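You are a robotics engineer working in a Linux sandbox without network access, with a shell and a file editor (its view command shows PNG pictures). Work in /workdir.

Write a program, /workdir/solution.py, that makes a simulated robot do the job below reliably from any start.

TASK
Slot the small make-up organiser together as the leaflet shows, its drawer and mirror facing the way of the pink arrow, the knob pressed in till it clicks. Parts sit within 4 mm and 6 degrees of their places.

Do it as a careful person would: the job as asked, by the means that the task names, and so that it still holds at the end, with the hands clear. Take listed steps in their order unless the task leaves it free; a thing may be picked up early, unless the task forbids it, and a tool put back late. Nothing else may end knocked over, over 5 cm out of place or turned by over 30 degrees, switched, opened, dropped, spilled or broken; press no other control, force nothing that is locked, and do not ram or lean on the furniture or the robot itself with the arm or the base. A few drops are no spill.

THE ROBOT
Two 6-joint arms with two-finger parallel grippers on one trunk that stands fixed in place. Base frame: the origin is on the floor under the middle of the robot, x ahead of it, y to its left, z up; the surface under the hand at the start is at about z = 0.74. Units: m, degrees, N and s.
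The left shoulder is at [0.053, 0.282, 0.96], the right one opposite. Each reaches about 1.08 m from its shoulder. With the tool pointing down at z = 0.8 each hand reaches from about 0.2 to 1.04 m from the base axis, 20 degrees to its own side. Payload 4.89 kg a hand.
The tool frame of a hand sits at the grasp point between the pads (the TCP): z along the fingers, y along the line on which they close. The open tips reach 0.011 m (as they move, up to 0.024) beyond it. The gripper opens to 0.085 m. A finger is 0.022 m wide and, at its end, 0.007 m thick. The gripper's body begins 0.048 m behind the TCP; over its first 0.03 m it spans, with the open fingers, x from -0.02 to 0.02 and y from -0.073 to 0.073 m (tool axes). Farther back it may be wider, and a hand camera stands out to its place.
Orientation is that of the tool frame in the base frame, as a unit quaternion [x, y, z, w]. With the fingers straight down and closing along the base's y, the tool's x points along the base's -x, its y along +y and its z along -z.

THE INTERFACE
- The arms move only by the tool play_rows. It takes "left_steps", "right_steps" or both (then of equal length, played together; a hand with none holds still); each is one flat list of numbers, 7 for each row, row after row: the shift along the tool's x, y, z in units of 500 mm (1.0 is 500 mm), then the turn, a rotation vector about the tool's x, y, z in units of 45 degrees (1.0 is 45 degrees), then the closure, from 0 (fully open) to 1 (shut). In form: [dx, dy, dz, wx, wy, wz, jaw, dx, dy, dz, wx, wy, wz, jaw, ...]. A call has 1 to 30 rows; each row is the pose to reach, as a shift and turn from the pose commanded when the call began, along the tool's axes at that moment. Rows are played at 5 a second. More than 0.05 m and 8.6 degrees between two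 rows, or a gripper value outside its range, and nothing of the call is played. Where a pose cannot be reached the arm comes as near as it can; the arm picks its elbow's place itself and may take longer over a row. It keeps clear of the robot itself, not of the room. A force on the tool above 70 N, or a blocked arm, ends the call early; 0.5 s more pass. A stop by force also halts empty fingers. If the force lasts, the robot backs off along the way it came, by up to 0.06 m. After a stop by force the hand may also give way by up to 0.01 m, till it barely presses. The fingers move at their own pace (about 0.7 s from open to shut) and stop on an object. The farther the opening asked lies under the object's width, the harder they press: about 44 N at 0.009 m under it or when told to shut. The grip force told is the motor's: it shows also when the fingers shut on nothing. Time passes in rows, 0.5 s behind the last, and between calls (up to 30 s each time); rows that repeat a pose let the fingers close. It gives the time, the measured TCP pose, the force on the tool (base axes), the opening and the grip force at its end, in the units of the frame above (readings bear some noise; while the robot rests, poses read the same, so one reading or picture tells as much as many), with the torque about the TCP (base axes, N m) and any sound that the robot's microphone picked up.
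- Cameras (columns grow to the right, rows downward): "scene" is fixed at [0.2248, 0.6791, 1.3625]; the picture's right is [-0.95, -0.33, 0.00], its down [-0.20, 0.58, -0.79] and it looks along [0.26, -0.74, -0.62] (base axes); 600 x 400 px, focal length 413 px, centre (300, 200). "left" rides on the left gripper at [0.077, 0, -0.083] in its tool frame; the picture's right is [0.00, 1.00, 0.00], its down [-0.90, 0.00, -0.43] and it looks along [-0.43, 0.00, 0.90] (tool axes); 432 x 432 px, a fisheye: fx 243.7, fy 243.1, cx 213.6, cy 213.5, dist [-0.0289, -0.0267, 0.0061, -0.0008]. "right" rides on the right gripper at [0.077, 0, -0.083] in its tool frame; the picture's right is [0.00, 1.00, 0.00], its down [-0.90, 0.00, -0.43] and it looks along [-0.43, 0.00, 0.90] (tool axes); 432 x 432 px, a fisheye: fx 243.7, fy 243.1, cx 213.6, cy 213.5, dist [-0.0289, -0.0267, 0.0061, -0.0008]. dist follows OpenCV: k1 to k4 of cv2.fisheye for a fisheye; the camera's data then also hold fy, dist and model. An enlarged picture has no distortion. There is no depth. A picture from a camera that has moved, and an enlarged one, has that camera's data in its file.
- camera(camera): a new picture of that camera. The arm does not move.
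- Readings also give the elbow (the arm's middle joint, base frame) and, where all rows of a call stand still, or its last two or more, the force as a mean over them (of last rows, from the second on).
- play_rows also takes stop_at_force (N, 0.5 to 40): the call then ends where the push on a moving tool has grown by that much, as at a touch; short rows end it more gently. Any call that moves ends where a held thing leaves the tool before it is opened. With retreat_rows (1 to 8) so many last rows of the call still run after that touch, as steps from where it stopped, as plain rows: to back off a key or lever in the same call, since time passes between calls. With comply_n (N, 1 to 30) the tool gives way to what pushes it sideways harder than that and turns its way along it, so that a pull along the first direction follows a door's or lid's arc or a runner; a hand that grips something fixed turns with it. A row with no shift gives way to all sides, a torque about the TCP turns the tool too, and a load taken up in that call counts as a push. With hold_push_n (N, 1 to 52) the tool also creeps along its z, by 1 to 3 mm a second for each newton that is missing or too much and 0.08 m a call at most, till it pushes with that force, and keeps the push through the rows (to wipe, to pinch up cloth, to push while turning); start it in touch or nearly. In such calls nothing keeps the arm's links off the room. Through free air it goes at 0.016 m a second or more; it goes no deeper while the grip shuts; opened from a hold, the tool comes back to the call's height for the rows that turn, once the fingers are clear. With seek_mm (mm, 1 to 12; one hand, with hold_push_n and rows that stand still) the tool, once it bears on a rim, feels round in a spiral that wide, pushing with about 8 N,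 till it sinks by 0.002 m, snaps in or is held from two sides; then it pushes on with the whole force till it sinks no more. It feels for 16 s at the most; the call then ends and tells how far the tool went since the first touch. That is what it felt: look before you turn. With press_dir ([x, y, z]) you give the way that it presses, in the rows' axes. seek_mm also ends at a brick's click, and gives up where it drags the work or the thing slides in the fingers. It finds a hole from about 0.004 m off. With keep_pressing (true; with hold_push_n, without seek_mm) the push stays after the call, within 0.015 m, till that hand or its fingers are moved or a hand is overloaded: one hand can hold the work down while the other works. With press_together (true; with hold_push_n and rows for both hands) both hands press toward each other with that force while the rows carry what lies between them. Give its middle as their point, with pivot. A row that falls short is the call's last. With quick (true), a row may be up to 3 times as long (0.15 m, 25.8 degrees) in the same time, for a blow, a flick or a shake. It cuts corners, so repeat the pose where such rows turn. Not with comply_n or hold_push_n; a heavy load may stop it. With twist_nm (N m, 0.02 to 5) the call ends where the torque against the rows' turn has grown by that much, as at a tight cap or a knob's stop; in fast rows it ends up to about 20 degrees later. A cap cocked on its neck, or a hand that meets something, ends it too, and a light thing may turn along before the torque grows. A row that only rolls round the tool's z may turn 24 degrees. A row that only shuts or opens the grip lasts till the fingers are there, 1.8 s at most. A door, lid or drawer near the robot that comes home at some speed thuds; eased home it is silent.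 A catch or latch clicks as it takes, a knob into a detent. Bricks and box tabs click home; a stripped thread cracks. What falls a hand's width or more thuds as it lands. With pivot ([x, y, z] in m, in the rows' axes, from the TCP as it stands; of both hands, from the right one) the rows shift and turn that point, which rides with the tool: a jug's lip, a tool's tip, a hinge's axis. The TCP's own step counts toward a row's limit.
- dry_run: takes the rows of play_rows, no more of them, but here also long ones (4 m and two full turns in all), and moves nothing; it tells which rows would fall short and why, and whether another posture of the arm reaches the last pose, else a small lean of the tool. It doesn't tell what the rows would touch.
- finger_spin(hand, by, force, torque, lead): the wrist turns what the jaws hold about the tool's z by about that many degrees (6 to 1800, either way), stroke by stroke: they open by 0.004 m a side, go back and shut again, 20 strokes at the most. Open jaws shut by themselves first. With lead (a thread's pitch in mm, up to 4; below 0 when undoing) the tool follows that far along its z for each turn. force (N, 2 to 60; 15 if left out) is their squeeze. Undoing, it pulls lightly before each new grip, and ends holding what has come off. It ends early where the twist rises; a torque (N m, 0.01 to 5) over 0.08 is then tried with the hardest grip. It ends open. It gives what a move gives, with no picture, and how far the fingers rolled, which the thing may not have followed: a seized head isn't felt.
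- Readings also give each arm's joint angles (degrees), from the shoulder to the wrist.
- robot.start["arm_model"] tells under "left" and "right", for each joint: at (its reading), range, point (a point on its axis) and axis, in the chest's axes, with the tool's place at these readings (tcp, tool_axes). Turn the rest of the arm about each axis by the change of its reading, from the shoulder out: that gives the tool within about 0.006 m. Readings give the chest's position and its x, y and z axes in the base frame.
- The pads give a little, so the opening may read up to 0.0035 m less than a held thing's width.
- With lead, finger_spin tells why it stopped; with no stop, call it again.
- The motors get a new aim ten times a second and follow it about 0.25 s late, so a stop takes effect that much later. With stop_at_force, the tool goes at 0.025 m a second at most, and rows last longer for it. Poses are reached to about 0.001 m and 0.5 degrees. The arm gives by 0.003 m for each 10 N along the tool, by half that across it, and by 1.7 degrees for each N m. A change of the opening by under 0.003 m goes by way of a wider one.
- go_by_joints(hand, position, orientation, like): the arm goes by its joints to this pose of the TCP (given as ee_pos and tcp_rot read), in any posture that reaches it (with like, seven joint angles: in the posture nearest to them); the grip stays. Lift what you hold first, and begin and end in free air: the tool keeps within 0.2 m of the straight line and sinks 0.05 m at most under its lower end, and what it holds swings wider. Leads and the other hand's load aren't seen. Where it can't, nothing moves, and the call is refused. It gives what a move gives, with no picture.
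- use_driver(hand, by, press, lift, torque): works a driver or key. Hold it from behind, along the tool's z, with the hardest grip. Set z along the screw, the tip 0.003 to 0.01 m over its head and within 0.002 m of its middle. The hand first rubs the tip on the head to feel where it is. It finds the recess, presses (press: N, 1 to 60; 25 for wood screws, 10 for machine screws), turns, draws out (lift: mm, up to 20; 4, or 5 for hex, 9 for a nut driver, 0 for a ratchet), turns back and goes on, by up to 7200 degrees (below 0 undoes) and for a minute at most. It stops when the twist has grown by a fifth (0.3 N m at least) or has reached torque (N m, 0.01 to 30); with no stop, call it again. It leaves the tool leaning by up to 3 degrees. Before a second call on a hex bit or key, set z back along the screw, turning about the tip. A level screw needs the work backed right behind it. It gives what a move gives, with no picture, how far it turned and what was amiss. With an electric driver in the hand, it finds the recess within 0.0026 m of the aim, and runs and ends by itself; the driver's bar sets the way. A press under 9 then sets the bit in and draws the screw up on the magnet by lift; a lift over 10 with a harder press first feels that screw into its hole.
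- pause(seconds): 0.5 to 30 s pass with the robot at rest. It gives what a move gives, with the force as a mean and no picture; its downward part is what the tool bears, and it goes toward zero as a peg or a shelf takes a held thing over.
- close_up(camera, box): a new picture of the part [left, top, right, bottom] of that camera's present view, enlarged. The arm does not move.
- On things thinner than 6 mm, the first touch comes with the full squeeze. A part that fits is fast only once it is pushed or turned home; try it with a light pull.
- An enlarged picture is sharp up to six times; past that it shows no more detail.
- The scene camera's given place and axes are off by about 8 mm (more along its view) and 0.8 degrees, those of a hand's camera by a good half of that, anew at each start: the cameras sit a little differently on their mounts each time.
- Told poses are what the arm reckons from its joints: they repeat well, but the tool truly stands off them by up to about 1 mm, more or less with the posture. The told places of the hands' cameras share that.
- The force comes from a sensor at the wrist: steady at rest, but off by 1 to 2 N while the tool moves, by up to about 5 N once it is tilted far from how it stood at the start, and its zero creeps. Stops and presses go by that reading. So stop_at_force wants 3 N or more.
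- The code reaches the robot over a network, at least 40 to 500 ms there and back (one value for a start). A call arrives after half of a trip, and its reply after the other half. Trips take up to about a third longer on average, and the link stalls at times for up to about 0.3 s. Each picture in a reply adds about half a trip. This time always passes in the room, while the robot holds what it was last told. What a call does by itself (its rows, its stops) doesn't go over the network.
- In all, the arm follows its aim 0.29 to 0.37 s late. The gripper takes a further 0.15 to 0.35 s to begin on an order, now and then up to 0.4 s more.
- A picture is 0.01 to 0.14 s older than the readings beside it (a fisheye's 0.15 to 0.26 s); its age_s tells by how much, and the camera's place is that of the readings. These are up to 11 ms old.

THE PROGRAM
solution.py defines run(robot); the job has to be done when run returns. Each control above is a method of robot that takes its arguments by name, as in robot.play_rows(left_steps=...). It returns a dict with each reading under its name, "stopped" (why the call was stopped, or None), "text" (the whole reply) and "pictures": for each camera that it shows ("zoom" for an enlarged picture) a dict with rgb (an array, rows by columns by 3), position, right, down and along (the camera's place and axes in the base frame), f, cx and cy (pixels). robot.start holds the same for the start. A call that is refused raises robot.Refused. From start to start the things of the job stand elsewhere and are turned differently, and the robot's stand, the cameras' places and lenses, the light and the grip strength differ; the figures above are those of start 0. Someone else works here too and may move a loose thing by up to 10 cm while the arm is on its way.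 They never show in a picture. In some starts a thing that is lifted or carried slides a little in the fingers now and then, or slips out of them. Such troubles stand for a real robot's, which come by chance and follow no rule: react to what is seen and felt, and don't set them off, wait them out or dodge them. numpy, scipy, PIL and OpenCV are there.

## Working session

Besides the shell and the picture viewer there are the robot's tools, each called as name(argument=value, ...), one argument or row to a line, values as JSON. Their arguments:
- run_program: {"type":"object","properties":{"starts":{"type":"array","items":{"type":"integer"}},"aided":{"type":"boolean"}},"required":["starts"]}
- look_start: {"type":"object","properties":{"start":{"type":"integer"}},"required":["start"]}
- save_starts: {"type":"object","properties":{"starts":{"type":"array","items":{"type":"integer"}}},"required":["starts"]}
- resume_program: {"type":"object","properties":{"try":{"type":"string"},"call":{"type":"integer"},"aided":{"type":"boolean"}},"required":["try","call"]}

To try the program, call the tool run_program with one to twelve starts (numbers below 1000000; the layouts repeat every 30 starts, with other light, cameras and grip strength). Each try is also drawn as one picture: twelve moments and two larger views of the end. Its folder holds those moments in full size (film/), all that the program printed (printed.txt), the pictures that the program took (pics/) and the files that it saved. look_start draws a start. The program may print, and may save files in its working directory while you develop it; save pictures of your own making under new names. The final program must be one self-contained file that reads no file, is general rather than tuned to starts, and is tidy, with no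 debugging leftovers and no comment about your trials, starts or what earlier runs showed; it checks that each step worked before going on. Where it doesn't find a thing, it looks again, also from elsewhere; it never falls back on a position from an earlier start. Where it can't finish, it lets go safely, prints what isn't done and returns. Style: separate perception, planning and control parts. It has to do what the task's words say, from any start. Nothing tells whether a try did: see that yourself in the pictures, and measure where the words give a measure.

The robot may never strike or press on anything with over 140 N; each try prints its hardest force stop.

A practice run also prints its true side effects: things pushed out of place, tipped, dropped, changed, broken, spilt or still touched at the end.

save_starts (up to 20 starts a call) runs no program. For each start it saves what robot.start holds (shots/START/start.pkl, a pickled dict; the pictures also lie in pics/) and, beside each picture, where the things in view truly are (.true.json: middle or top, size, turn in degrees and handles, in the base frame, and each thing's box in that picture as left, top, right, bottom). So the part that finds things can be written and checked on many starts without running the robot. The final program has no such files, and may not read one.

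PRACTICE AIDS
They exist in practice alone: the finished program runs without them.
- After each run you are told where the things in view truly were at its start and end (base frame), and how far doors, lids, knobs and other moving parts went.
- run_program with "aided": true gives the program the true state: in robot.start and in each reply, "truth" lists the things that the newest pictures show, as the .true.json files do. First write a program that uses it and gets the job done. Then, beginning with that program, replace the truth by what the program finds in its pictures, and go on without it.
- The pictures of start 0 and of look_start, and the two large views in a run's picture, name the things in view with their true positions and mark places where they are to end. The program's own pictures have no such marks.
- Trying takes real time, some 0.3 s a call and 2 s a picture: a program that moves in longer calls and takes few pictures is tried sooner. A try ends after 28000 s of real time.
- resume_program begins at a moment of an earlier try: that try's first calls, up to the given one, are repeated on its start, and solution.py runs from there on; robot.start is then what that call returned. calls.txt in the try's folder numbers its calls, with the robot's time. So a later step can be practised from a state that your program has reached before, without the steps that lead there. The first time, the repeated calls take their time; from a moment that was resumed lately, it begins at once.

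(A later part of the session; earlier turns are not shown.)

```bash
cd /workdir && cat src/27_fallen.py src/28_calibrate.py src/30_plan.py src/32_regrasp.py
```

```text
# =============================================================================
# Perception: finding a part that has fallen, however it lies
# =============================================================================

def all_attitudes(count):
    """Rotation matrices spread evenly over all that there are."""
    steps = np.arange(count) + 0.5
    first = np.sqrt(steps / count) * np.exp(2j * np.pi * steps / np.sqrt(2))
    second = np.sqrt(1 - steps / count) * np.exp(2j * np.pi * steps / 1.533751168755204)
    return Rotation.from_quat(np.c_[first.real, first.imag, second.real, second.imag]).as_matrix()


def all_directions(count):
    """Directions spread evenly over the upper half of a sphere."""
    heights, angles = (np.arange(count) + 0.5) / count, np.arange(count) * np.pi * (3 - np.sqrt(5))
    return np.c_[np.sqrt(1 - heights ** 2)[:, None] * np.c_[np.cos(angles), np.sin(angles)], heights]


def edge_volume(views, known, grid, size, ways):
    """For each direction, how clearly (0 to 3) the views show an unknown edge along it at each point."""
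    volume, sightings = np.zeros((len(ways), len(grid)), np.float32), 0
    for view in views:
        pixels, inside = view.pixels(grid), view.unhidden(grid, known)
        sightings += inside
        columns, rows = pixels[inside].round().astype(int).T
        layers = view.edge_layers(0.6 * size * view.scale(grid.mean(0)), known)
        layers -= 0.5 * cv2.blur(np.median(layers, axis=0), (25, 25))
        slopes = np.dstack([view.pixels(grid[inside] + axis * MM) - pixels[inside] for axis in (X, Y, Z)])
        for layer, way in zip(volume, ways):
            layer[inside] += layers[sectors((slopes @ way)[:, ::-1] * (1, -1)), rows, columns]
    return np.digitize(volume / (0.7 * np.maximum(sightings, 2) + 0.3 * len(views)), (0.25, 0.42, 0.58)).astype(np.uint8)


def likely_poses(views, part, items, known, spot):
    """Poses about a spot, in any attitude, that put many of a part's edges on unknown edges; best first."""
    edges = np.vstack([item.shape.edges[:, :2] + [(inverse(part.world) @ item.world)[:3, 3], (0, 0, 0)]
                       for item in items])
    points, directions = edges[np.linspace(0, len(edges) - 1, 84).astype(int)].transpose(1, 0, 2)
    size, ways = 3 * MM + np.ptp(points, axis=0).max() / 50, all_directions(48)
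    counts = (np.array([0.21, 0.42, 0.42]) / size).astype(int)
    grid = np.indices(counts).reshape(3, -1).T[:, ::-1] * size + (spot[0] - 0.21, spot[1] - 0.21, TABLE_Z)
    volume, finds = edge_volume(views, known, grid, size, ways), []
    for axes in all_attitudes(16000):
        cells = np.round(points @ axes.T / size).astype(int)
        offsets = (cells - cells.min(0)) @ (1, counts[2], counts[1] * counts[2])
        votes = np.zeros(max(0, len(grid) - offsets.max()), np.uint8)
        for way, offset in zip(np.abs(directions @ axes.T @ ways.T).argmax(1), offsets):
            votes += volume[way, offset:offset + len(votes)]
        if len(votes):
            finds.append((int(votes.max()), pose(grid[votes.argmax()] - cells.min(0) * size, axes)))
    return distinct(finds, 30)


def colour_match(views, maps, items, known):
    """The least share of any item's visible surface, other than glass, that shows its colour."""
    shares = []
    for item in items:
        points = item.shape.filling(8 * MM)[::3]
        if item.shape is MIRROR:
            points = points[np.linalg.norm((points[:, ::2] / MM - GLASS[:2]) / GLASS[2:], axis=1) > 1]
        points = apply(item.world, points)
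        values = np.concatenate([sample(layers[item.colour], view.pixels(points)[None])[0]
                                 [view.unhidden(points, [*items, *known])] for view, layers in zip(views, maps)])
        shares.append((values.sum() + 5) / (len(values) + 10))
    return min(shares)


def fit_fallen(views, grey, scene, part, spot):
    """Put a part where some views of a spot show it; False if they do not."""
    items, known = scene.group(part), [*scene.others(part), scene.leaflet]
    maps = [colour_maps(view.image, grey) for view in views]
    middle = pose((part.shape.low + part.shape.high) / 2)
    flips = [middle @ turn(axis, 180) @ inverse(middle) for axis in (0 * X, X, Y, Z)]

    def settle(start, thorough=True):
        part.local, reaches = start, (7, 4, 2.5)
        if thorough:
            sweep(views, items, part, slack(6, 6, 6), known)
            reaches = (4, 2.5, 1.5, 1.5)
        fit = Fit(views, items, {part: slack(5, 5, 5, 6, 6, 6)}, known, reaches)
        colour = colour_match(views, maps, items, known)
        return fit.evidence(0.35 - 0.2 * colour), part.local, fit.agreement() > 0.5 and colour > 0.2

    def best(trials):
        return max(trials, key=lambda trial: trial[0])

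    obvious = [part.fallen, scene.floor.world @ part.goal]
    starts = likely_poses(views, part, [item for item in items if item.shape is not KNOB], known, spot)
    rough = distinct([settle(start, False)[:2] for start in obvious + [start for _, start in starts]], 3)
    found = best([settle(start @ flip) for _, start in rough for flip in flips] + [settle(start) for start in obvious])
    history = [round(found[0])]  #D
    for jolt in np.random.default_rng(0).normal(size=(20, 6)) * slack(3, 3, 3, 4, 4, 4):
        found = best([found, settle(found[1] @ middle @ motion(jolt) @ inverse(middle))])
        history += [round(found[0])] * (round(found[0]) > history[-1] + 10)  #D
    evidence, part.local, plausible = found
    print("fallen", history, plausible, round(Fit(views, items, {part: slack()}, known, (1.5,)).agreement(), 2), round(colour_match(views, maps, items, known), 2), fmt(part.world))  #D
    return plausible and evidence > 20 * len(views)


def solve_mount(mount, floor, sightings):
    """A camera's pose on its hand and the floor's pose, from (tool pose, floor as seen by the camera) pairs."""
    units = slack(1, 1, 1, 1, 1, 1)

    def unpack(state):
        return mount @ motion(state[:6] * units), floor @ motion(np.r_[state[6:9], 0, 0, state[9]] * units)

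    def misses(state):
        camera, board = unpack(state)
        return np.concatenate([twist_between(board, tool @ camera @ seen) / slack(0.3, 0.3, 0.3, 0.1, 0.1, 0.05)
                               for tool, seen in sightings] + [[state[8] / 0.7, state[5] / 0.5]])

    solution = least_squares(misses, np.zeros(10))
    print("mount", solution.x.round(2), np.abs(solution.fun).max().round(2))  #D
    return (*unpack(solution.x), np.abs(solution.fun).max())


# =============================================================================
# Planning: tool poses, viewpoints, grasps and routes
# =============================================================================

ARM_BASE = np.array([0.06, 0.42])
HAND_LENGTH, WRIST_LINKS, WRIST_OFFSET, WRIST_RADIUS = 0.242, (0.1, 0.14), 0.134, 0.065
WIDEST = 0.085
ROLL_LIMIT = 165
STEEPEST_LEAN = 55
PLAY, STAND_OFF = 12 * MM, 0.11
ROW_SHIFT, ROW_TURN = 0.045, 8.3
COVER_HEIGHTS = np.array([0, 15, 40, 55, 75]) * MM
COVER_SHIFTS = np.array([0, 0, 0, 1.5, 1.5]) * MM
COVER_SLANTS = 0, 12, 12, 15, 21


def tool_pose(position, yaw, tilt=(0.0, 0.0, 0.0)):
    """The tool turned by yaw about the vertical, then tilted by a level rotation vector."""
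    return motion(np.r_[position, tilt]) @ turn(Z, yaw) @ DOWN


def wrist_axes(tool, sign):
    """The point where an arm's last two axes meet, and the directions of its fourth and fifth axes."""
    centre = apply(tool, -HAND_LENGTH * Z)
    away = centre[:2] - ARM_BASE * (1, sign)
    bearing = np.arctan2(away[1], away[0]) + sign * np.arcsin(min(1, WRIST_OFFSET / np.linalg.norm(away)))
    fourth = np.array([-np.sin(bearing), np.cos(bearing), 0])
    return centre, sign * fourth, unit(np.cross(fourth, tool[:3, 2]))


def wrist_points(tool, sign):
    """Points along the middle of the links between the gripper and the forearm."""
    centre, fourth, fifth = wrist_axes(tool, sign)
    joints = np.cumsum([centre, WRIST_LINKS[0] * fifth, WRIST_LINKS[1] * fourth], axis=0)
    return np.linspace([apply(tool, -0.13 * Z), *joints[:-1]], joints, 5).reshape(-1, 3)


def wrist_angles(tool, sign):
    """Tilt, yaw and wrist roll of a tool pose; the yaw runs on through all that the wrist can roll."""
    axis = np.cross(-Z, tool[:3, 2])
    tilt = unit(axis) * np.degrees(np.arctan2(np.linalg.norm(axis), -tool[2, 2]))
    fifth = wrist_axes(tool, sign)[2] @ tool[:3, :3]
    roll = np.degrees(np.arctan2(fifth[1], fifth[0]))
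    return tilt, roll + wrapped(heading(motion(np.r_[0, 0, 0, -tilt]) @ tool @ DOWN) - roll), roll


def row_poses(start, end, sign, step):
    """Evenly spaced tool poses from start to end, with a gentle last step."""
    (tilt, yaw, _), (last_tilt, last_yaw, _) = wrist_angles(start, sign), wrist_angles(end, sign)
    way = end[:3, 3] - start[:3, 3]
    swing = np.linalg.norm(last_tilt - tilt) + abs(last_yaw - yaw)
    count = int(np.ceil(max(np.linalg.norm(way) / step, swing / ROW_TURN, 1e-9)))
    shares = list(np.arange(1, count + 1) / count)
    if np.linalg.norm(way) / count > 0.01 or swing / count > 2:
        shares.insert(-1, 1 - 0.25 / count)
    return [tool_pose(start[:3, 3] + share * way, yaw + share * (last_yaw - yaw), tilt + share * (last_tilt - tilt))
            for share in shares]


def nearest_along(poses, tool):
    """The pose, on the way through some poses, that lies nearest to the tool."""
    between = [start @ motion(share * twist_between(start, end))
               for start, end in zip(poses, poses[1:]) for share in np.linspace(0, 1, 20)]
    return min(between, key=lambda each: np.linalg.norm((each - tool)[:3, 3]))


def viewpoint(mount, target, distance, yaw, lean=0.0, slant=15.0):
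    """The tool pose from which the camera sees a target at some slant from the fingers' direction.

    lean tilts the tool so that the camera looks more nearly level.
    """
    frame = turn(Z, yaw) @ DOWN @ turn(Y, -lean)
    seen_at = mount[:3, 3] + distance * apply(turn(Y, -slant), Z)
    return pose(target - apply(frame, seen_at)) @ frame


def route(start, end, sign, outline, ceiling):
    """The ends of the crossing on which an outline (tool frame) stays over a height."""
    hang = max(tool[2, 3] - apply(tool, outline)[:, 2].min() for tool in [start, *row_poses(start, end, sign, 1.0)])
    return [shift(z=max(0.0, ceiling + hang - tool[2, 3])) @ tool for tool in (start, end)]


def clearance(tool, width, obstacles):
    """The widest of a few margins (mm) by which the hand clears the points while it shuts on a width; 0 if none."""
    local = apply(inverse(tool), obstacles)
    local = local[(np.abs(local[:, 1]) < 0.1) & (local[:, 2] < 0.03) & (np.abs(local[:, 0]) < 0.12)]
    widest = 0
    for margin in (1, 4, 8):
        for opening in (min(width + PLAY, WIDEST) + 3 * MM, width):
            hand = gripper(round(opening, 3), margin)
            if (apply(tool, hand.filling(0.01))[:, 2].min() < TABLE_Z
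                    or any(slab.contains(local).any() for slab in hand.slabs)):
                return widest
        widest = margin
    return widest


def nearness(points, others):
    return KDTree(points).query(others)[0].min()


def awkwardness(tools, width, sign, obstacles):
    """A cost for some tool poses that grows with wrist roll and with nearness to things."""
    roll, room = max(abs(wrist_angles(tool, sign)[2]) for tool in tools), 8
    for tool in tools:
        room = min(room, clearance(tool, width, obstacles)) if roll < ROLL_LIMIT else 0
        if not room or nearness(wrist_points(tool, sign), obstacles[::23]) < WRIST_RADIUS:
            return np.inf
    return roll / ROLL_LIMIT + 8 / room


def arms_apart(tool, other_tool, sign):
    """The room between the wrists of a hand and the other one."""
    return nearness(wrist_points(tool, sign), wrist_points(other_tool, -sign)) - 2 * WRIST_RADIUS


def ranked(options, cost):
    """The options of finite cost, cheapest first."""
    costs = [cost(option) for option in options]
    return [options[k] for k in np.argsort(costs, kind="stable") if np.isfinite(costs[k])]


def backed_off(tool, distance):
    """A tool pose drawn back as steeply as it can be while the pads stay in their planes."""
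    return pose(distance * unit(Z - tool[2, 1] * tool[:3, 1])) @ tool


def way_in(scene, part, height, sign):
    """A part's pose at a height over its goal. The cover goes in at a slant, one edge after the other."""
    goal = scene.floor.world @ part.goal
    if part is not scene.cover:
        return goal @ shift(z=height)
    slant, ahead = (np.interp(height, COVER_HEIGHTS, values) for values in (COVER_SLANTS, COVER_SHIFTS))
    return goal @ shift(0, -ahead, height) @ turn(Y, np.copysign(slant, goal[:2, 0] @ (1, sign)))


def ranked_grasps(scene, part, grasps, frames, sign):
    """Those of some grasps with which a hand could hold a part in each of some poses."""
    obstacles = scene.cloud(part)
    return ranked(grasps, lambda grasp: grasp.flaw + awkwardness(
        [frame @ grasp.tool for frame in frames], grasp.width, sign, obstacles))


def ranked_steadyings(scene, pressing, sign):
    """Grasps on the built-in back that leave room for the other hand, which presses the knob in."""
    back, obstacles = scene.back, scene.cloud(scene.back, scene.knob)

    def cost(grasp):
        tool = scene.floor.world @ back.goal @ grasp.tool
        room = arms_apart(tool, pressing, sign)
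        return awkwardness([tool], grasp.width, sign, obstacles) - 20 * room if room > 0 else np.inf

    return ranked(back.grasps, cost)


def laying_lean(grasp):
    """The lean of the tool that brings a held knob's axis nearest to level, and the slope that remains."""
    leans = np.arange(0, STEEPEST_LEAN + 1, 5)
    slopes = np.degrees(np.arcsin([min(1, abs((DOWN @ turn(Y, lean) @ inverse(grasp.tool))[2, 2])) for lean in leans]))
    return leans[slopes.argmin()], slopes.min()


def ranked_tipping_grasps(scene, sign):
    """The grasps on the knob's head with which it could be laid on its side."""
    knob, width, obstacles = scene.knob.world, KNOB_WIDTH * MM, scene.cloud(scene.knob)
    grasps = []
    for yaw, lean in itertools.product(heading(knob) + np.arange(0, 360, 22.5), (0, -12, -20, -30)):
        tips = pose(knob[:3, 3]) @ turn(Z, yaw) @ DOWN @ turn(Y, lean) @ shift(3 * MM, 0, 5 * MM)
        rise = max(0.0, TABLE_Z + MM - apply(tips, PAD_HALF_WIDTH * X)[2])
        if rise < 4.5 * MM:
            grasps.append(Grasp(inverse(knob) @ shift(z=rise) @ tips @ shift(z=-finger_reach(width)), width, 0))

    def cost(grasp):
        askew, slope = abs(grasp.tool[2, 1]), laying_lean(grasp)[1]
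        shallowness = (inverse(grasp.tool)[2, 3] - finger_reach(width)) / MM
        return (20 * max(0.0, askew - 0.15) + (slope / 20) ** 2 + shallowness / 3
                + awkwardness([knob @ grasp.tool], width, sign, obstacles))

    return ranked(grasps, cost)


def free_spots(scene, part):
    """A few points of bare table among the things, roomiest first."""
    things = np.vstack([thing.points() for thing in scene.others(part)])[::5, :2]
    spots = table_grid(things.min(0), things.max(0))[::3, ::3].reshape(-1, 3)
    rim = ConvexHull(things).equations
    room = np.min([KDTree(things).query(spots[:, :2])[0],
                   KDTree(scene.floor.points()[:, :2]).query(spots[:, :2])[0] - 0.015,
                   0.02 - (spots[:, :2] @ rim[:, :2].T + rim[:, 2]).max(1)], axis=0)
    while room.max() > 0.025:
        spot = spots[room.argmax()]
        yield spot
        room[np.linalg.norm(spots - spot, axis=1) < 0.05] = 0


def retaking(scene, knob):
    """The tool pose that would take the knob from above, once it has settled from this pose."""
    axis = unit(knob[:3, 2] * (1, 1, 0))
    return axis_frame((*knob[:2, 3], TABLE_Z + KNOB_WIDTH / 2 * MM), axis) @ scene.knob.grasps[0].tool


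def ranked_layings(scene, grasp, spot, sign):
    """Tool poses that lay a held knob on its side at a spot, where it can then be taken from above."""
    obstacles, lean, tools = scene.cloud(scene.knob), laying_lean(grasp)[0], []
    outline = np.vstack([gripper(grasp.width).filling(0.01), apply(inverse(grasp.tool), KNOB.filling(MM))])
    for yaw in range(0, 360, 20):
        tool = turn(Z, yaw) @ DOWN @ turn(Y, lean)
        knob = tool @ inverse(grasp.tool)
        tools.append(pose(spot - (*knob[:2, 3], apply(tool, outline)[:, 2].min() - MM)) @ tool)

    def cost(tool):
        later = retaking(scene, tool @ inverse(grasp.tool))
        return awkwardness([tool, later], grasp.width, sign, obstacles) + 2 * max(0.0, tool[0, 2])

    return ranked(tools, cost)


def knob_viewpoints(scene, mount, sign):
    """Tool poses all round the knob, those first from which nothing hides it."""
    knob = scene.knob

    def cost(tool):
        points = knob.points(8 * MM) + 5 * MM * Z
        eyes, hidden = np.tile((tool @ mount)[:3, 3], (len(points), 1)), False
        for thing in scene.others(knob):
            hidden |= thing.shape.blocks(apply(inverse(thing.world), points), apply(inverse(thing.world), eyes))
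        return 10 * np.mean(hidden) + (wrist_angles(tool, sign)[2] / 150) ** 6 - tool[0, 3]

    return ranked([viewpoint(mount, knob.world[:3, 3], 0.34, yaw, 0, 32) for yaw in range(0, 360, 30)], cost)


# =============================================================================
# Planning: picking a fallen part up, and passing it from hand to hand
# =============================================================================

def grasp_at(points, x, depth):
    """The grasp across y, on a body's points, with the pads at x and so deep in; None if it would not hold."""
    strip = points[np.abs(points[:, 0] - x) < PAD_HALF_WIDTH + 1.5 * MM]
    tip = strip[:, 2].min() + depth
    between = strip[strip[:, 2] < tip + 2 * MM]
    low, width = between[:, 1].min(), np.ptp(between[:, 1])
    patches = [between[np.abs(between[:, 1] - face) < 0.6 * MM, ::2] for face in (low, low + width)]
    start, end = np.maximum(*[patch.min(0) for patch in patches]), np.minimum(*[patch.max(0) for patch in patches])
    short, long = np.sort(end - start) / MM
    if width > WIDEST - 5.5 * MM or long < 9 or short < (3 if width > 2 * PANEL * MM else 11):
        return None
    flaw = np.linalg.norm((start + end) / 2 - points.mean(0)[::2]) / 0.04 + 30 / long + 4 * MM / depth + 10 * width
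    return Grasp(shift(x, low + width / 2, tip - finger_reach(width)), width, flaw)


@functools.lru_cache(None)
def all_grasps(scene, part):
    """A part's usual grasps, and grasps across each of its axes from all round it."""
    cloud = apply(inverse(part.world), np.vstack([item.points(1.5 * MM) for item in scene.group(part)]))
    grasps = list(part.grasps)
    for across, angle in itertools.product((pose(), turn(Z, 90), turn(X, 90)), range(0, 360, 30)):
        frame = across @ turn(Y, angle)
        points = apply(inverse(frame), cloud)
        for x, depth in itertools.product(np.arange(points[:, 0].min(), points[:, 0].max(), 8 * MM), (4, 12, 24)):
            grasp = grasp_at(points, x, depth * MM)
            if grasp:
                grasps += [grasp._replace(tool=frame @ grasp.tool @ turn(Z, flip)) for flip in (0, 180)]
    return sorted(grasps, key=lambda grasp: grasp.flaw)


def ranked_placing_grasps(scene, part, grasps, sign):
    """Those of some grasps with which a hand could set a part in its place from above."""
    upright = [grasp for grasp in grasps
               if grasp.tool[2, 2] < -0.8 and abs(grasp.tool[1, 1]) > 0.9 and grasp.width < part.grasps[0].width + MM]
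    return ranked_grasps(scene, part, upright, [scene.floor.world @ part.goal], sign)


def ranked_pickings(scene, part):
    """The (side, grasp) pairs by which a fallen part can be picked up, those that need least passing on first."""
    obstacles, grasps = scene.cloud(part), all_grasps(scene, part)
    placing = {(sign, id(grasp)) for sign in (1, -1) for grasp in ranked_placing_grasps(scene, part, grasps, sign)}

    def cost(option):
        sign, grasp = option
        tool = part.world @ grasp.tool
        lean = np.linalg.norm(wrist_angles(tool, sign)[0])
        if lean > STEEPEST_LEAN + 15:
            return np.inf
        passes = 0 if (sign, id(grasp)) in placing else 1 if abs(grasp.tool[2, 2]) < 0.2 else 1.5
        total = 5 * passes + grasp.flaw + (lean / 40) ** 3 - sign * tool[1, 3] + awkwardness(
            [backed_off(tool, distance) for distance in (0, 0.02, 0.05)], grasp.width, sign, obstacles)
        return total if total < np.inf and clearance(backed_off(tool, STAND_OFF), WIDEST, obstacles) else np.inf

    return ranked(list(itertools.product((1, -1), grasps)), cost)


def room_between(held, grasp):
    """The clearance (mm) between two hands on one part."""
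    aloft = shift(z=TABLE_Z + 1)
    giver = apply(aloft @ held.tool, gripper(round(held.width + PLAY / 2, 3)).filling(6 * MM))
    return clearance(aloft @ grasp.tool, grasp.width, giver)


def handovers(scene, part, held, sign):
    """Grasps for the other hand that bring a held part nearer to being placed, each with the part's pose for it."""
    grasps, spot = all_grasps(scene, part), shift(0.47, scene.floor.world[1, 3] / 2, 1.03)
    sideways = [grasp for grasp in grasps if abs(grasp.tool[2, 2]) < 0.2]
    for grasp in ranked_placing_grasps(scene, part, grasps, -sign) + sideways:
        giving, taking = held.tool[:3, 2], grasp.tool[:3, 2]
        if not -0.55 < giving @ taking < 0.3 or room_between(held, grasp) < 8:
            continue
        up, left = -unit(giving + taking), sign * unit(taking - giving)
        centred = inverse(pose((held.tool + grasp.tool)[:3, 3] / 2, np.c_[np.cross(left, up), left, up]))
        for frame in (spot @ turn(Z, yaw) @ centred for yaw in (0, -25, 25)):
            if all(abs(wrist_angles(frame @ each.tool, side)[2]) < ROLL_LIMIT
                   for each, side in ((held, sign), (grasp, -sign))):
                sag = scene.ceiling(part) - apply(frame, part.shape.corners)[:, 2].min()
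                yield grasp, shift(z=max(0.0, sag)) @ frame
```

```bash
cd /workdir && cat src/40_control.py src/45_lookout.py
```

```text
# =============================================================================
# Control: one hand with its camera
# =============================================================================

MOST_ROWS = 30
TOUCH = 5
RUB = 1.3 * MM


class Trouble(Exception):
    """A step has not worked."""


class Hand:
    """Moves one arm, and keeps its commanded pose (aim) and its measured pose (tool)."""

    def __init__(self, robot, side, sign):
        self.robot, self.side, self.sign = robot, side, sign
        self.tool = Node(pose(), name=f"{side} hand")
        self._read(robot.start)
        self.aim, self.asked_opening = self.tool.local, WIDEST
        self.lens = robot.start["pictures"][side]
        self.mount = inverse(self.tool.local) @ camera_pose(self.lens)
        self.grey = self.load = self.grasp = None

    def _read(self, reply):
        axes = Rotation.from_quat(reply[f"{self.side}_tcp_rot"]).as_matrix()
        self.tool.local = pose(reply[f"{self.side}_ee_pos"], axes)
        self.opening = reply[f"{self.side}_opening"]
        self.force = np.array(reply[f"{self.side}_force"])  #D
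        self.moment = np.array(reply[f"{self.side}_moment"])
        self.tool.shape = gripper(round(min(self.opening, WIDEST), 3))
        self.reply = reply  #D

    def _rows(self, poses):
        rows, last = [], np.zeros(3)
        for each in poses:
            way, swing = np.split(twist_between(self.aim, each), 2)
            last = min(swing, swing - 360 * unit(swing), key=lambda option: np.linalg.norm(option - last))
            rows += [*way / 0.5, *last / 45, 1 - self.asked_opening / WIDEST]
        return {f"{self.side}_steps": [float(value) for value in rows]}

    def _poses(self, waypoints, step):
        return [each for start, end in zip([self.aim, *waypoints], waypoints)
                for each in row_poses(start, end, self.sign, step)]

    def reaches(self, *waypoints):
        legs = [row_poses(start, end, self.sign, 1.0) for start, end in zip([self.aim, *waypoints], waypoints)]
        try:
            reply = self.robot.dry_run(**self._rows([each for leg in legs for each in leg[::-10][::-1]]))
        except self.robot.Refused:
            return False
        if "fall short" in reply["text"]: print("   dry", [fmt(w @ DOWN) for w in waypoints if w[2, 3] < .9], reply["text"][:150])  #D
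        return "fall short" not in reply["text"]

    def move(self, *waypoints, step=ROW_SHIFT, opening=None, rest=1, **options):
        """Go through the waypoints; False if a touch that was asked for ended the move."""
        if opening is not None:
            self.asked_opening = min(opening, WIDEST)
        poses = self._poses(waypoints or [self.aim], step)
        poses += poses[-1:] * rest
        self.heard = ""  #D
        return all(self._play(poses[first:first + MOST_ROWS], options) for first in range(0, len(poses), MOST_ROWS))

    def _play(self, poses, options):
        reply = self.robot.play_rows(**self._rows(poses), **options)
        self._read(reply)
        self.heard += reply["text"]  #D
        touched = "as was asked" in (reply["stopped"] or "")
        failed = not touched and (reply["stopped"] or "out of reach" in reply["text"])
        if touched:
            self.aim = nearest_along([self.aim, *poses], self.tool.local)
        elif failed or "hold_push_n" in options:
            self.aim = self.tool.local
        elif options or gap(self.aim, poses[-1])[0] < 2 * MM:
            self.aim = poses[-1]
        else:
            self.aim = poses[-1] @ motion(0.5 * twist_between(poses[-1], self.tool.local))
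        if self.has_dropped():
            raise Trouble(f"the {self.load.name} has slipped out of the fingers")
        if failed:
            raise Trouble(f"the {self.side} arm did not get where it was sent")
        return not touched

    def feel(self, *waypoints, step=5 * MM):
        """Go gently; False if the hand or its load touches something on the way."""
        return self.move(*waypoints, step=step, stop_at_force=TOUCH)

    def rub(self):
        """Circle a little while bearing down lightly, so that a part on a rim finds its slot."""
        angles = np.linspace(0, 4 * np.pi, 17)
        circle = [shift(RUB * np.cos(angle), RUB * np.sin(angle)) @ self.aim for angle in angles]
        self.move(*circle, self.aim, hold_push_n=TOUCH, press_dir=(-self.aim[2, :3]).tolist())
        print("rub", [l for l in self.reply["text"].splitlines() if ":" not in l[:22] or "heard" in l or "stopped" in l], self.force)  #D

    def lift_off(self):
        """Lift the load off a rim; gives the level direction in which the rim lies from the fingers."""
        bearing = self.moment
        self.move(shift(z=5 * MM) @ self.aim, rest=2)
        print("lift off", bearing - self.moment)  #D
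        return unit(np.cross(Z, bearing - self.moment))

    def press(self, way, force):
        """Push along a direction, feeling round for a hole; True if something snaps in."""
        reply = self.robot.play_rows(**self._rows([self.aim] * 5), hold_push_n=force, seek_mm=4,
                                     press_dir=(way @ self.aim[:3, :3]).tolist())
        self._read(reply)
        self.aim = self.tool.local
        print("press", [l for l in reply["text"].splitlines() if ":" not in l[:22] or "heard" in l or "stopped" in l], self.force)  #D
        return "snap" in reply["text"]

    def grip(self, opening):
        self.move(opening=opening, rest=2)

    def grips(self, width):
        return abs(self.opening - width) < min(0.3 * width, 5 * MM)

    def hold(self, part, grasp):
        self.load, self.grasp = part, grasp
        part.parent, part.local = self.tool, inverse(grasp.tool)

    def has_dropped(self):
        return self.load and self.asked_opening == 0 and self.opening < 0.6 * self.grasp.width

    def picture(self):
        return View(self.robot.camera(camera=self.side)["pictures"][self.side], Node(self.tool.local @ self.mount))

    def close_up(self, points, border=6):
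        """An enlarged picture of the part of the camera's view that holds the points."""
        camera = Node(self.tool.local @ self.mount)
        limit = len(self.lens["rgb"])
        pixels = np.clip(project(self.lens, apply(inverse(camera.world), points)), 0, limit)
        size = np.clip(np.ptp(pixels, axis=0).max() + 2 * border, limit / 7, 0.85 * limit)
        corner = np.clip((pixels.min(0) + pixels.max(0) - size) / 2, 0, limit - size)
        reply = self.robot.close_up(camera=self.side, box=np.r_[corner, corner + size].round(1).tolist())
        return View(reply["pictures"]["zoom"], camera)


class Rig:
    """Both hands, and their ways over the things on the table."""

    def __init__(self, robot, scene):
        self.scene = scene
        self.left, self.right = self.hands = Hand(robot, "left", 1), Hand(robot, "right", -1)

    def other(self, hand):
        return self.right if hand is self.left else self.left

    def holding(self, part):
        return next((hand for hand in self.hands if hand.load is part), None)

    def nearest_first(self, frame):
        return self.hands if frame[1, 3] > self.scene.floor.world[1, 3] / 2 else self.hands[::-1]

    def crossing(self, hand, target):
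        """The two poses between which a hand passes over everything on its way to a target."""
        outline = [apply(inverse(hand.tool.world), thing.corners()) for thing in self.scene.group(hand.tool)]
        ceiling = self.scene.ceiling(self.left.tool, self.right.tool)
        return route(hand.aim, target, hand.sign, np.vstack([gripper(0).filling(0.01), *outline]), ceiling)

    def rise(self, hand):
        above = self.crossing(hand, hand.aim)[0]
        if gap(hand.aim, above)[0] > MM:
            hand.move(above, step=0.02, rest=0)

    def cross_over(self, hand, target):
        up, over = self.crossing(hand, target)
        if hand.load is None and hand.asked_opening < WIDEST:
            self.rise(hand)
        hand.move(up, over, opening=None if hand.load else WIDEST)

    def travel(self, hand, target):
        self.cross_over(hand, target)
        if gap(hand.aim, target)[0] > 2 * MM and not hand.feel(target):
            raise Trouble(f"the {hand.side} hand met something on its way down")

    def can_visit(self, hand, *targets):
        """Whether a hand could come down on each of these poses in turn."""
        stops = [(self.crossing(hand, target)[1], target) for target in targets]
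        return hand.reaches(*[each for above, target in stops for each in (above, target, above)][:-1])

    def go_to_any(self, hand, targets):
        """Take a hand to the first of some poses that it reaches; False if there is none."""
        for target in targets:
            if np.less(gap(hand.aim, target), (0.02, 3)).all():
                return True
            if self.can_visit(hand, target):
                self.travel(hand, target)
                return True
        return False

    def stand_by(self, hand):
        """Take a hand to its post beside the work, from where it watches the floor."""
        middle = apply(self.scene.floor.world, 0.05 * Z)
        self.go_to_any(hand, [viewpoint(hand.mount, middle, 0.52, -yaw * hand.sign, 27, 27) for yaw in (125, 105, 85)])


# =============================================================================
# Control: taking the cameras to where they see the things
# =============================================================================

WORK_AREA = (0.2, -0.42), (0.78, 0.45)
OUTLOOKS = (0.09, 0.2), (0.0, 0.16), (0.18, 0.28)
GOOD_FIT = 0.55


class Lookout:
    """Keeps the scene up to date."""

    def __init__(self, rig):
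        self.rig, self.scene = rig, rig.scene
        self.depth_doubt = 5

    def screens(self):
        return self.scene.others() + [hand.tool for hand in self.rig.hands]

    def _fit(self, view, root, room):
        return fit_on_table(view, self.scene.group(root), root, self.screens(), room, self.depth_doubt)

    def lose(self, root):
        self.scene.unseen.update(self.scene.group(root))
        raise Trouble(f"the {root.name} is not where it was")

    def outlooks(self, hands):
        """Wide views of the table from one place after another, each with the hand that took it."""
        middle = np.array([0.46, 0.0]) if self.depth_doubt else self.scene.floor.world[:2, 3]
        for (ahead, aside), hand in itertools.product(OUTLOOKS, hands):
            target, other = tool_pose((*middle + (ahead, hand.sign * aside), 1.1), 0, 12 * Y), self.rig.other(hand)
            if np.linalg.norm((other.aim - target)[:2, 3]) < 0.3:
                self.rig.go_to_any(other, [shift(y=0.42 * other.sign) @ target])
            if self.rig.go_to_any(hand, [target]):
                view = hand.picture()
                hand.grey = table_colour(view) if hand.grey is None else hand.grey
                yield hand, view

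    def find(self, root, hands):
        """Search the table for a group of things."""
        items = self.scene.group(root)
        self.scene.unseen.update(items)
        for hand, view in self.outlooks(hands):
            before, finds = root.local, []
            guess = shift(*(view.camera.world - root.world)[:2, 3]) @ root.world
            search = ColourSearch(view, hand.grey, root, items, self.scene.others())
            for score, root.local in search.places(guess, *WORK_AREA):
                finds.append((score + self._fit(view, root, 8), score, root.local))
            _, score, root.local = max(finds, key=lambda found: found[0])
            agreement = self._fit(hand.close_up(self.scene.corners(root)), root, 10)
            print("search", hand.side, root.name, round(score, 2), round(agreement, 2), fmt(root.world), [round(f[0], 2) for f in finds])  #D
            if score > 0.3 and agreement > GOOD_FIT:
                self.scene.unseen.difference_update(items)
                return
            root.local = before
        raise Trouble(f"the {root.name} is nowhere to be seen")

    def track(self, hand, root):
        """Look again at a group on the table."""
        before = root.local
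        view = hand.close_up(self.scene.corners(root), 15)
        agreement = self._fit(view, root, 15)
        print("track", root.name, round(agreement, 2), tw(before, root.local)[[0, 1, 5]])  #D
        if agreement < GOOD_FIT:
            root.local = before
            self.lose(root)
        return view

    def calibrate(self, hand):
        """Find how the camera sits on the hand by viewing the floor with the wrist turned three ways."""
        floor, sightings = self.scene.floor, []
        self.rig.stand_by(self.rig.other(hand))
        for yaw in (70, -10, -90):
            self.rig.go_to_any(hand, [viewpoint(hand.mount, floor.world[:3, 3], 0.3, yaw * hand.sign, 0, slant)
                                      for slant in (15, 5)])
            view = hand.close_up(floor.corners(), 14)
            sweep([view], [floor], view.camera, slack(25, 25), [hand.tool], 4 * MM)
            Fit([view], [floor], {view.camera: slack(10, 10, 20, 0.1, 0.1, 0.5)}, [hand.tool], (10, 6, 3))
            fit = Fit([view], [floor], {view.camera: slack(10, 10, 20, 1, 1, 1)}, [hand.tool])
            print("  cal", round(fit.agreement(), 2))  #D
            if fit.agreement() < GOOD_FIT:
                return False
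            sightings.append((hand.tool.world, inverse(view.camera.world) @ floor.world))
        mount, found, miss = solve_mount(hand.mount, floor.world, sightings)
        if miss < 8:
            hand.mount, floor.local = mount, found
        return miss < 8

    def survey(self):
        """Calibrate both cameras and find everything but the knob."""
        scene, (left, right) = self.scene, self.rig.hands
        for hand in sorted(self.rig.hands, key=lambda each: each.sign * each.aim[1, 3]):
            self.rig.travel(hand, tool_pose((0.55, hand.sign * 0.2, 1.1), 0, 12 * Y))
        self.find(scene.floor, (right, left))
        for hands in ((right, left), (left, right)):
            for _ in range(3):
                if self.calibrate(hands[0]):
                    break
                self.find(scene.floor, hands)
            else:
                raise Trouble("the cameras could not be calibrated")
        self.depth_doubt = 0
        for root in (scene.racks[0], scene.cover):
            self.find(root, (left, right))
        for root in (*scene.racks[1:], scene.drawer, scene.holder):
            self.find(root, (right, left))
        self.find_leaflet()

    def find_leaflet(self):
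        """Find the leaflet's stand behind the long rack. If its outline is unclear, reckon with it close behind."""
        leaflet, rack_place = self.scene.leaflet, pose(self.scene.racks[2].world[:3, 3])
        views = [view for _, view in itertools.islice(self.outlooks(self.rig.hands), 2)]
        leaflet.local = shift(0.1) @ rack_place
        sweep(views, [leaflet], leaflet, slack(70, 130, about_z=12), self.screens(), 6 * MM)
        if Fit(views, [leaflet], {leaflet: slack(3, 3, about_z=1)}, self.screens(), (4, 3)).clearness() < 0.35:
            leaflet.local = shift(0.045) @ rack_place
        print("leaflet", fmt(leaflet.world))  #D

    def inspect_knob(self):
        """View the knob from two sides to learn how it lies; False if it is not there."""
        knob, views, used = self.scene.knob, [], []
        hand, other = self.rig.nearest_first(knob.world)
        self.rig.stand_by(other)
        for tool in knob_viewpoints(self.scene, hand.mount, hand.sign):
            if len(used) < 2 and all(55 < gap(tool, each)[1] for each in used) and self.rig.go_to_any(hand, [tool]):
                used.append(tool)
                views.append(hand.close_up(knob.corners(), 25))
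        found = bool(views) and fit_knob(views, hand.grey, self.scene, self.screens()) > GOOD_FIT
        (self.scene.unseen.discard if found else self.scene.unseen.add)(knob)
        return found

    def find_knob(self):
        knob = self.scene.knob
        if knob not in self.scene.unseen and self.inspect_knob():
            return
        for hand, view in self.outlooks(self.rig.hands[::-1]):
            for knob.local in gold_specks(view, hand.grey, self.scene)[:2]:
                if self.inspect_knob():
                    return
        raise Trouble("the knob is nowhere to be seen")

    def find_fallen(self, part):
        """View the spot where a part fell from all round, and then the spots about it."""
        middle = apply(part.fallen, part.shape.corners).mean(0)
        for offset in [(0, 0), *ellipse(0, 0, 0.15, 0.2, 4)]:
            spot = np.r_[np.clip(middle[:2] + offset, (0.3, -0.4), (0.62, 0.4)), TABLE_Z + 0.03]
            hand, other = self.rig.nearest_first(pose(spot))
            self.rig.stand_by(other)
            rim = spot + np.pad(ellipse(0, 0, 0.16, 0.16), ((0, 0), (0, 1)))
            views = [hand.close_up(rim) for yaw in (-135, -67, 0, 67, 135)
                     if self.rig.go_to_any(hand, [viewpoint(hand.mount, spot, 0.42, yaw, 0, 25)])]
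            if len(views) > 1:
                self.track_knocked(views[len(views) // 2], spot)
                if fit_fallen(views, hand.grey, self.scene, part, spot):
                    return self.scene.unseen.difference_update(self.scene.group(part))
            part.local = part.fallen
        raise Trouble(f"the {part.name} is nowhere to be seen")

    def track_knocked(self, view, spot):
        """Look again at the things near a spot, which a fall may have shifted."""
        for thing in self.scene.others():
            if thing.parent is None and np.linalg.norm(thing.world[:2, 3] - spot[:2]) < 0.2:
                before = thing.local
                if self._fit(view, thing, 15) < GOOD_FIT:
                    thing.local = before
                print("knocked", thing.name, tw(before, thing.local)[[0, 1, 5]])  #D

    def track_knob(self, hand):
        knob = self.scene.knob
        view, stand = hand.close_up(knob.corners(), 25), Node(pose(knob.world[:3, 3]))
        before = knob.local  #D
        knob.attach(stand)
        fit = Fit([view], [knob], {stand: slack(2, 2)}, self.screens())
        knob.attach(None)
        print("knob track", round(fit.clearness(), 2), tw(before, knob.local))  #D
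        if fit.clearness() < 0.35:
            self.lose(knob)

    def track_in_rack(self, hand, part):
        fit = Fit([self.track(hand, part.parent)], [part], {part: slack(2, 0.5, 0, 1, 0, 0.5)}, self.screens())
        print("in rack", round(fit.agreement(), 2), round(fit.clearness(), 2))  #D
        if fit.clearness() < 0.5:
            self.scene.mark_fallen(part)
            raise Trouble(f"the {part.name} is not in its rack")

    def confirm(self, hand, part):
        """Make sure that a part has not been moved away while a hand came nearer."""
        root = part.parent or part
        view = hand.close_up(self.scene.corners(root), 15)
        fit = Fit([view], self.scene.group(root), {view.camera: slack(0.5, 0.5, 0.5)}, self.screens(), (2, 1.2))
        print("between", round(fit.agreement(), 2), round(fit.clearness(), 2), round(fit.evidence(0.4)))  #D
        if fit.agreement() < 0.4 and fit.evidence(0.4) < -2:
            self.lose(root)

    def before_grasp(self, hand, part):
        """Refine the place of a part under a hand."""
        if part is self.scene.knob:
            self.track_knob(hand)
        elif part.fallen is not None:
            self.confirm(hand, part)
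        elif part.parent:
            self.track_in_rack(hand, part)
        else:
            self.track(hand, part)

    def measure_load(self, hand):
        """Refine how a part sits in a hand that offers it to the other one."""
        part, held = hand.load, self.scene.group(hand.load)
        views = [each.close_up(self.scene.corners(part), 25) for each in (self.rig.other(hand), hand)]
        hold = Node(shift(z=0.012), hand.tool)
        before = part.local  #D
        part.attach(hold)
        search = functools.partial(sweep, views, held, hold, slack(15, 0, 25, about_y=20), self.screens())
        fit = best_fit(views, held, {hold: slack(3, 1, 3, 1, 3, 1), views[0].camera: slack(1, 1, 1)},
                       self.screens(), search)
        part.attach(hand.tool)
        print("load", [round(fit.agreement(view), 2) for view in views], tw(before, part.local), (fit.state[6:9]))  #D

    def measure(self, hand):
        """Refine the places of the organiser and of the part that a hand holds over it."""
        scene, part, other = self.scene, hand.load, self.rig.other(hand)
        seat = apply(scene.floor.world, part.goal[:3, 3] + box_corners((-0.07, -0.06, 0), (0.07, 0.06, 0)))
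        own = hand.close_up(np.vstack([seat, part.corners()[::2]]))
        side, detail = other.close_up(scene.corners(scene.floor)), other.close_up(scene.corners(part), 14)
        detail.camera, hold = side.camera, Node(shift(z=0.012), hand.tool)
        before = scene.floor.local
        before_part = part.local  #D
        part.attach(hold)
        agreement = fit_over_floor(own, side, detail, scene, hold, self.screens())
        part.attach(hand.tool)
        print("measure floor", tw(before, scene.floor.world)[[0, 1, 2, 5]], "part", tw(before_part, part.local), "miss", tw(scene.floor.world @ part.goal, part.world))  #D
        if agreement < GOOD_FIT:
            scene.floor.local = before
            self.lose(scene.floor)

    def measure_hole(self, hand):
        """Refine the places of the drawer and of the knob that a hand holds before it."""
        scene, drawer, knob = self.scene, self.scene.drawer, self.scene.knob
        view = hand.close_up(np.vstack([scene.drawer_front.corners(), knob.corners()]), 20)
        items, before = scene.group(scene.floor), scene.floor.local
        search = functools.partial(sweep, [view], items, scene.floor, slack(5, 5, about_z=2.5), self.screens())
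        fit = best_fit([view], items, {scene.floor: slack(2, 2, 0.5, 0, 0, 1), drawer: slack(0.5, 1.5, 0, 0, 0, 0.3)},
                       self.screens() + [knob], search)
        held = knob.local  #D
        knob_fit = Fit([view], [knob], {knob: slack(2, 0.3, 0.5, 0.1, 0.5)}, self.screens())
        knob.goal = drawer.local @ KNOB_SEAT
        print("hole", round(fit.agreement(), 2), round(knob_fit.agreement(), 2), "floor", tw(before, scene.floor.world), "drawer", tw(drawer.goal, drawer.local), "knob", tw(held, knob.local), "miss", tw(scene.floor.world @ knob.goal, knob.world))  #D
```

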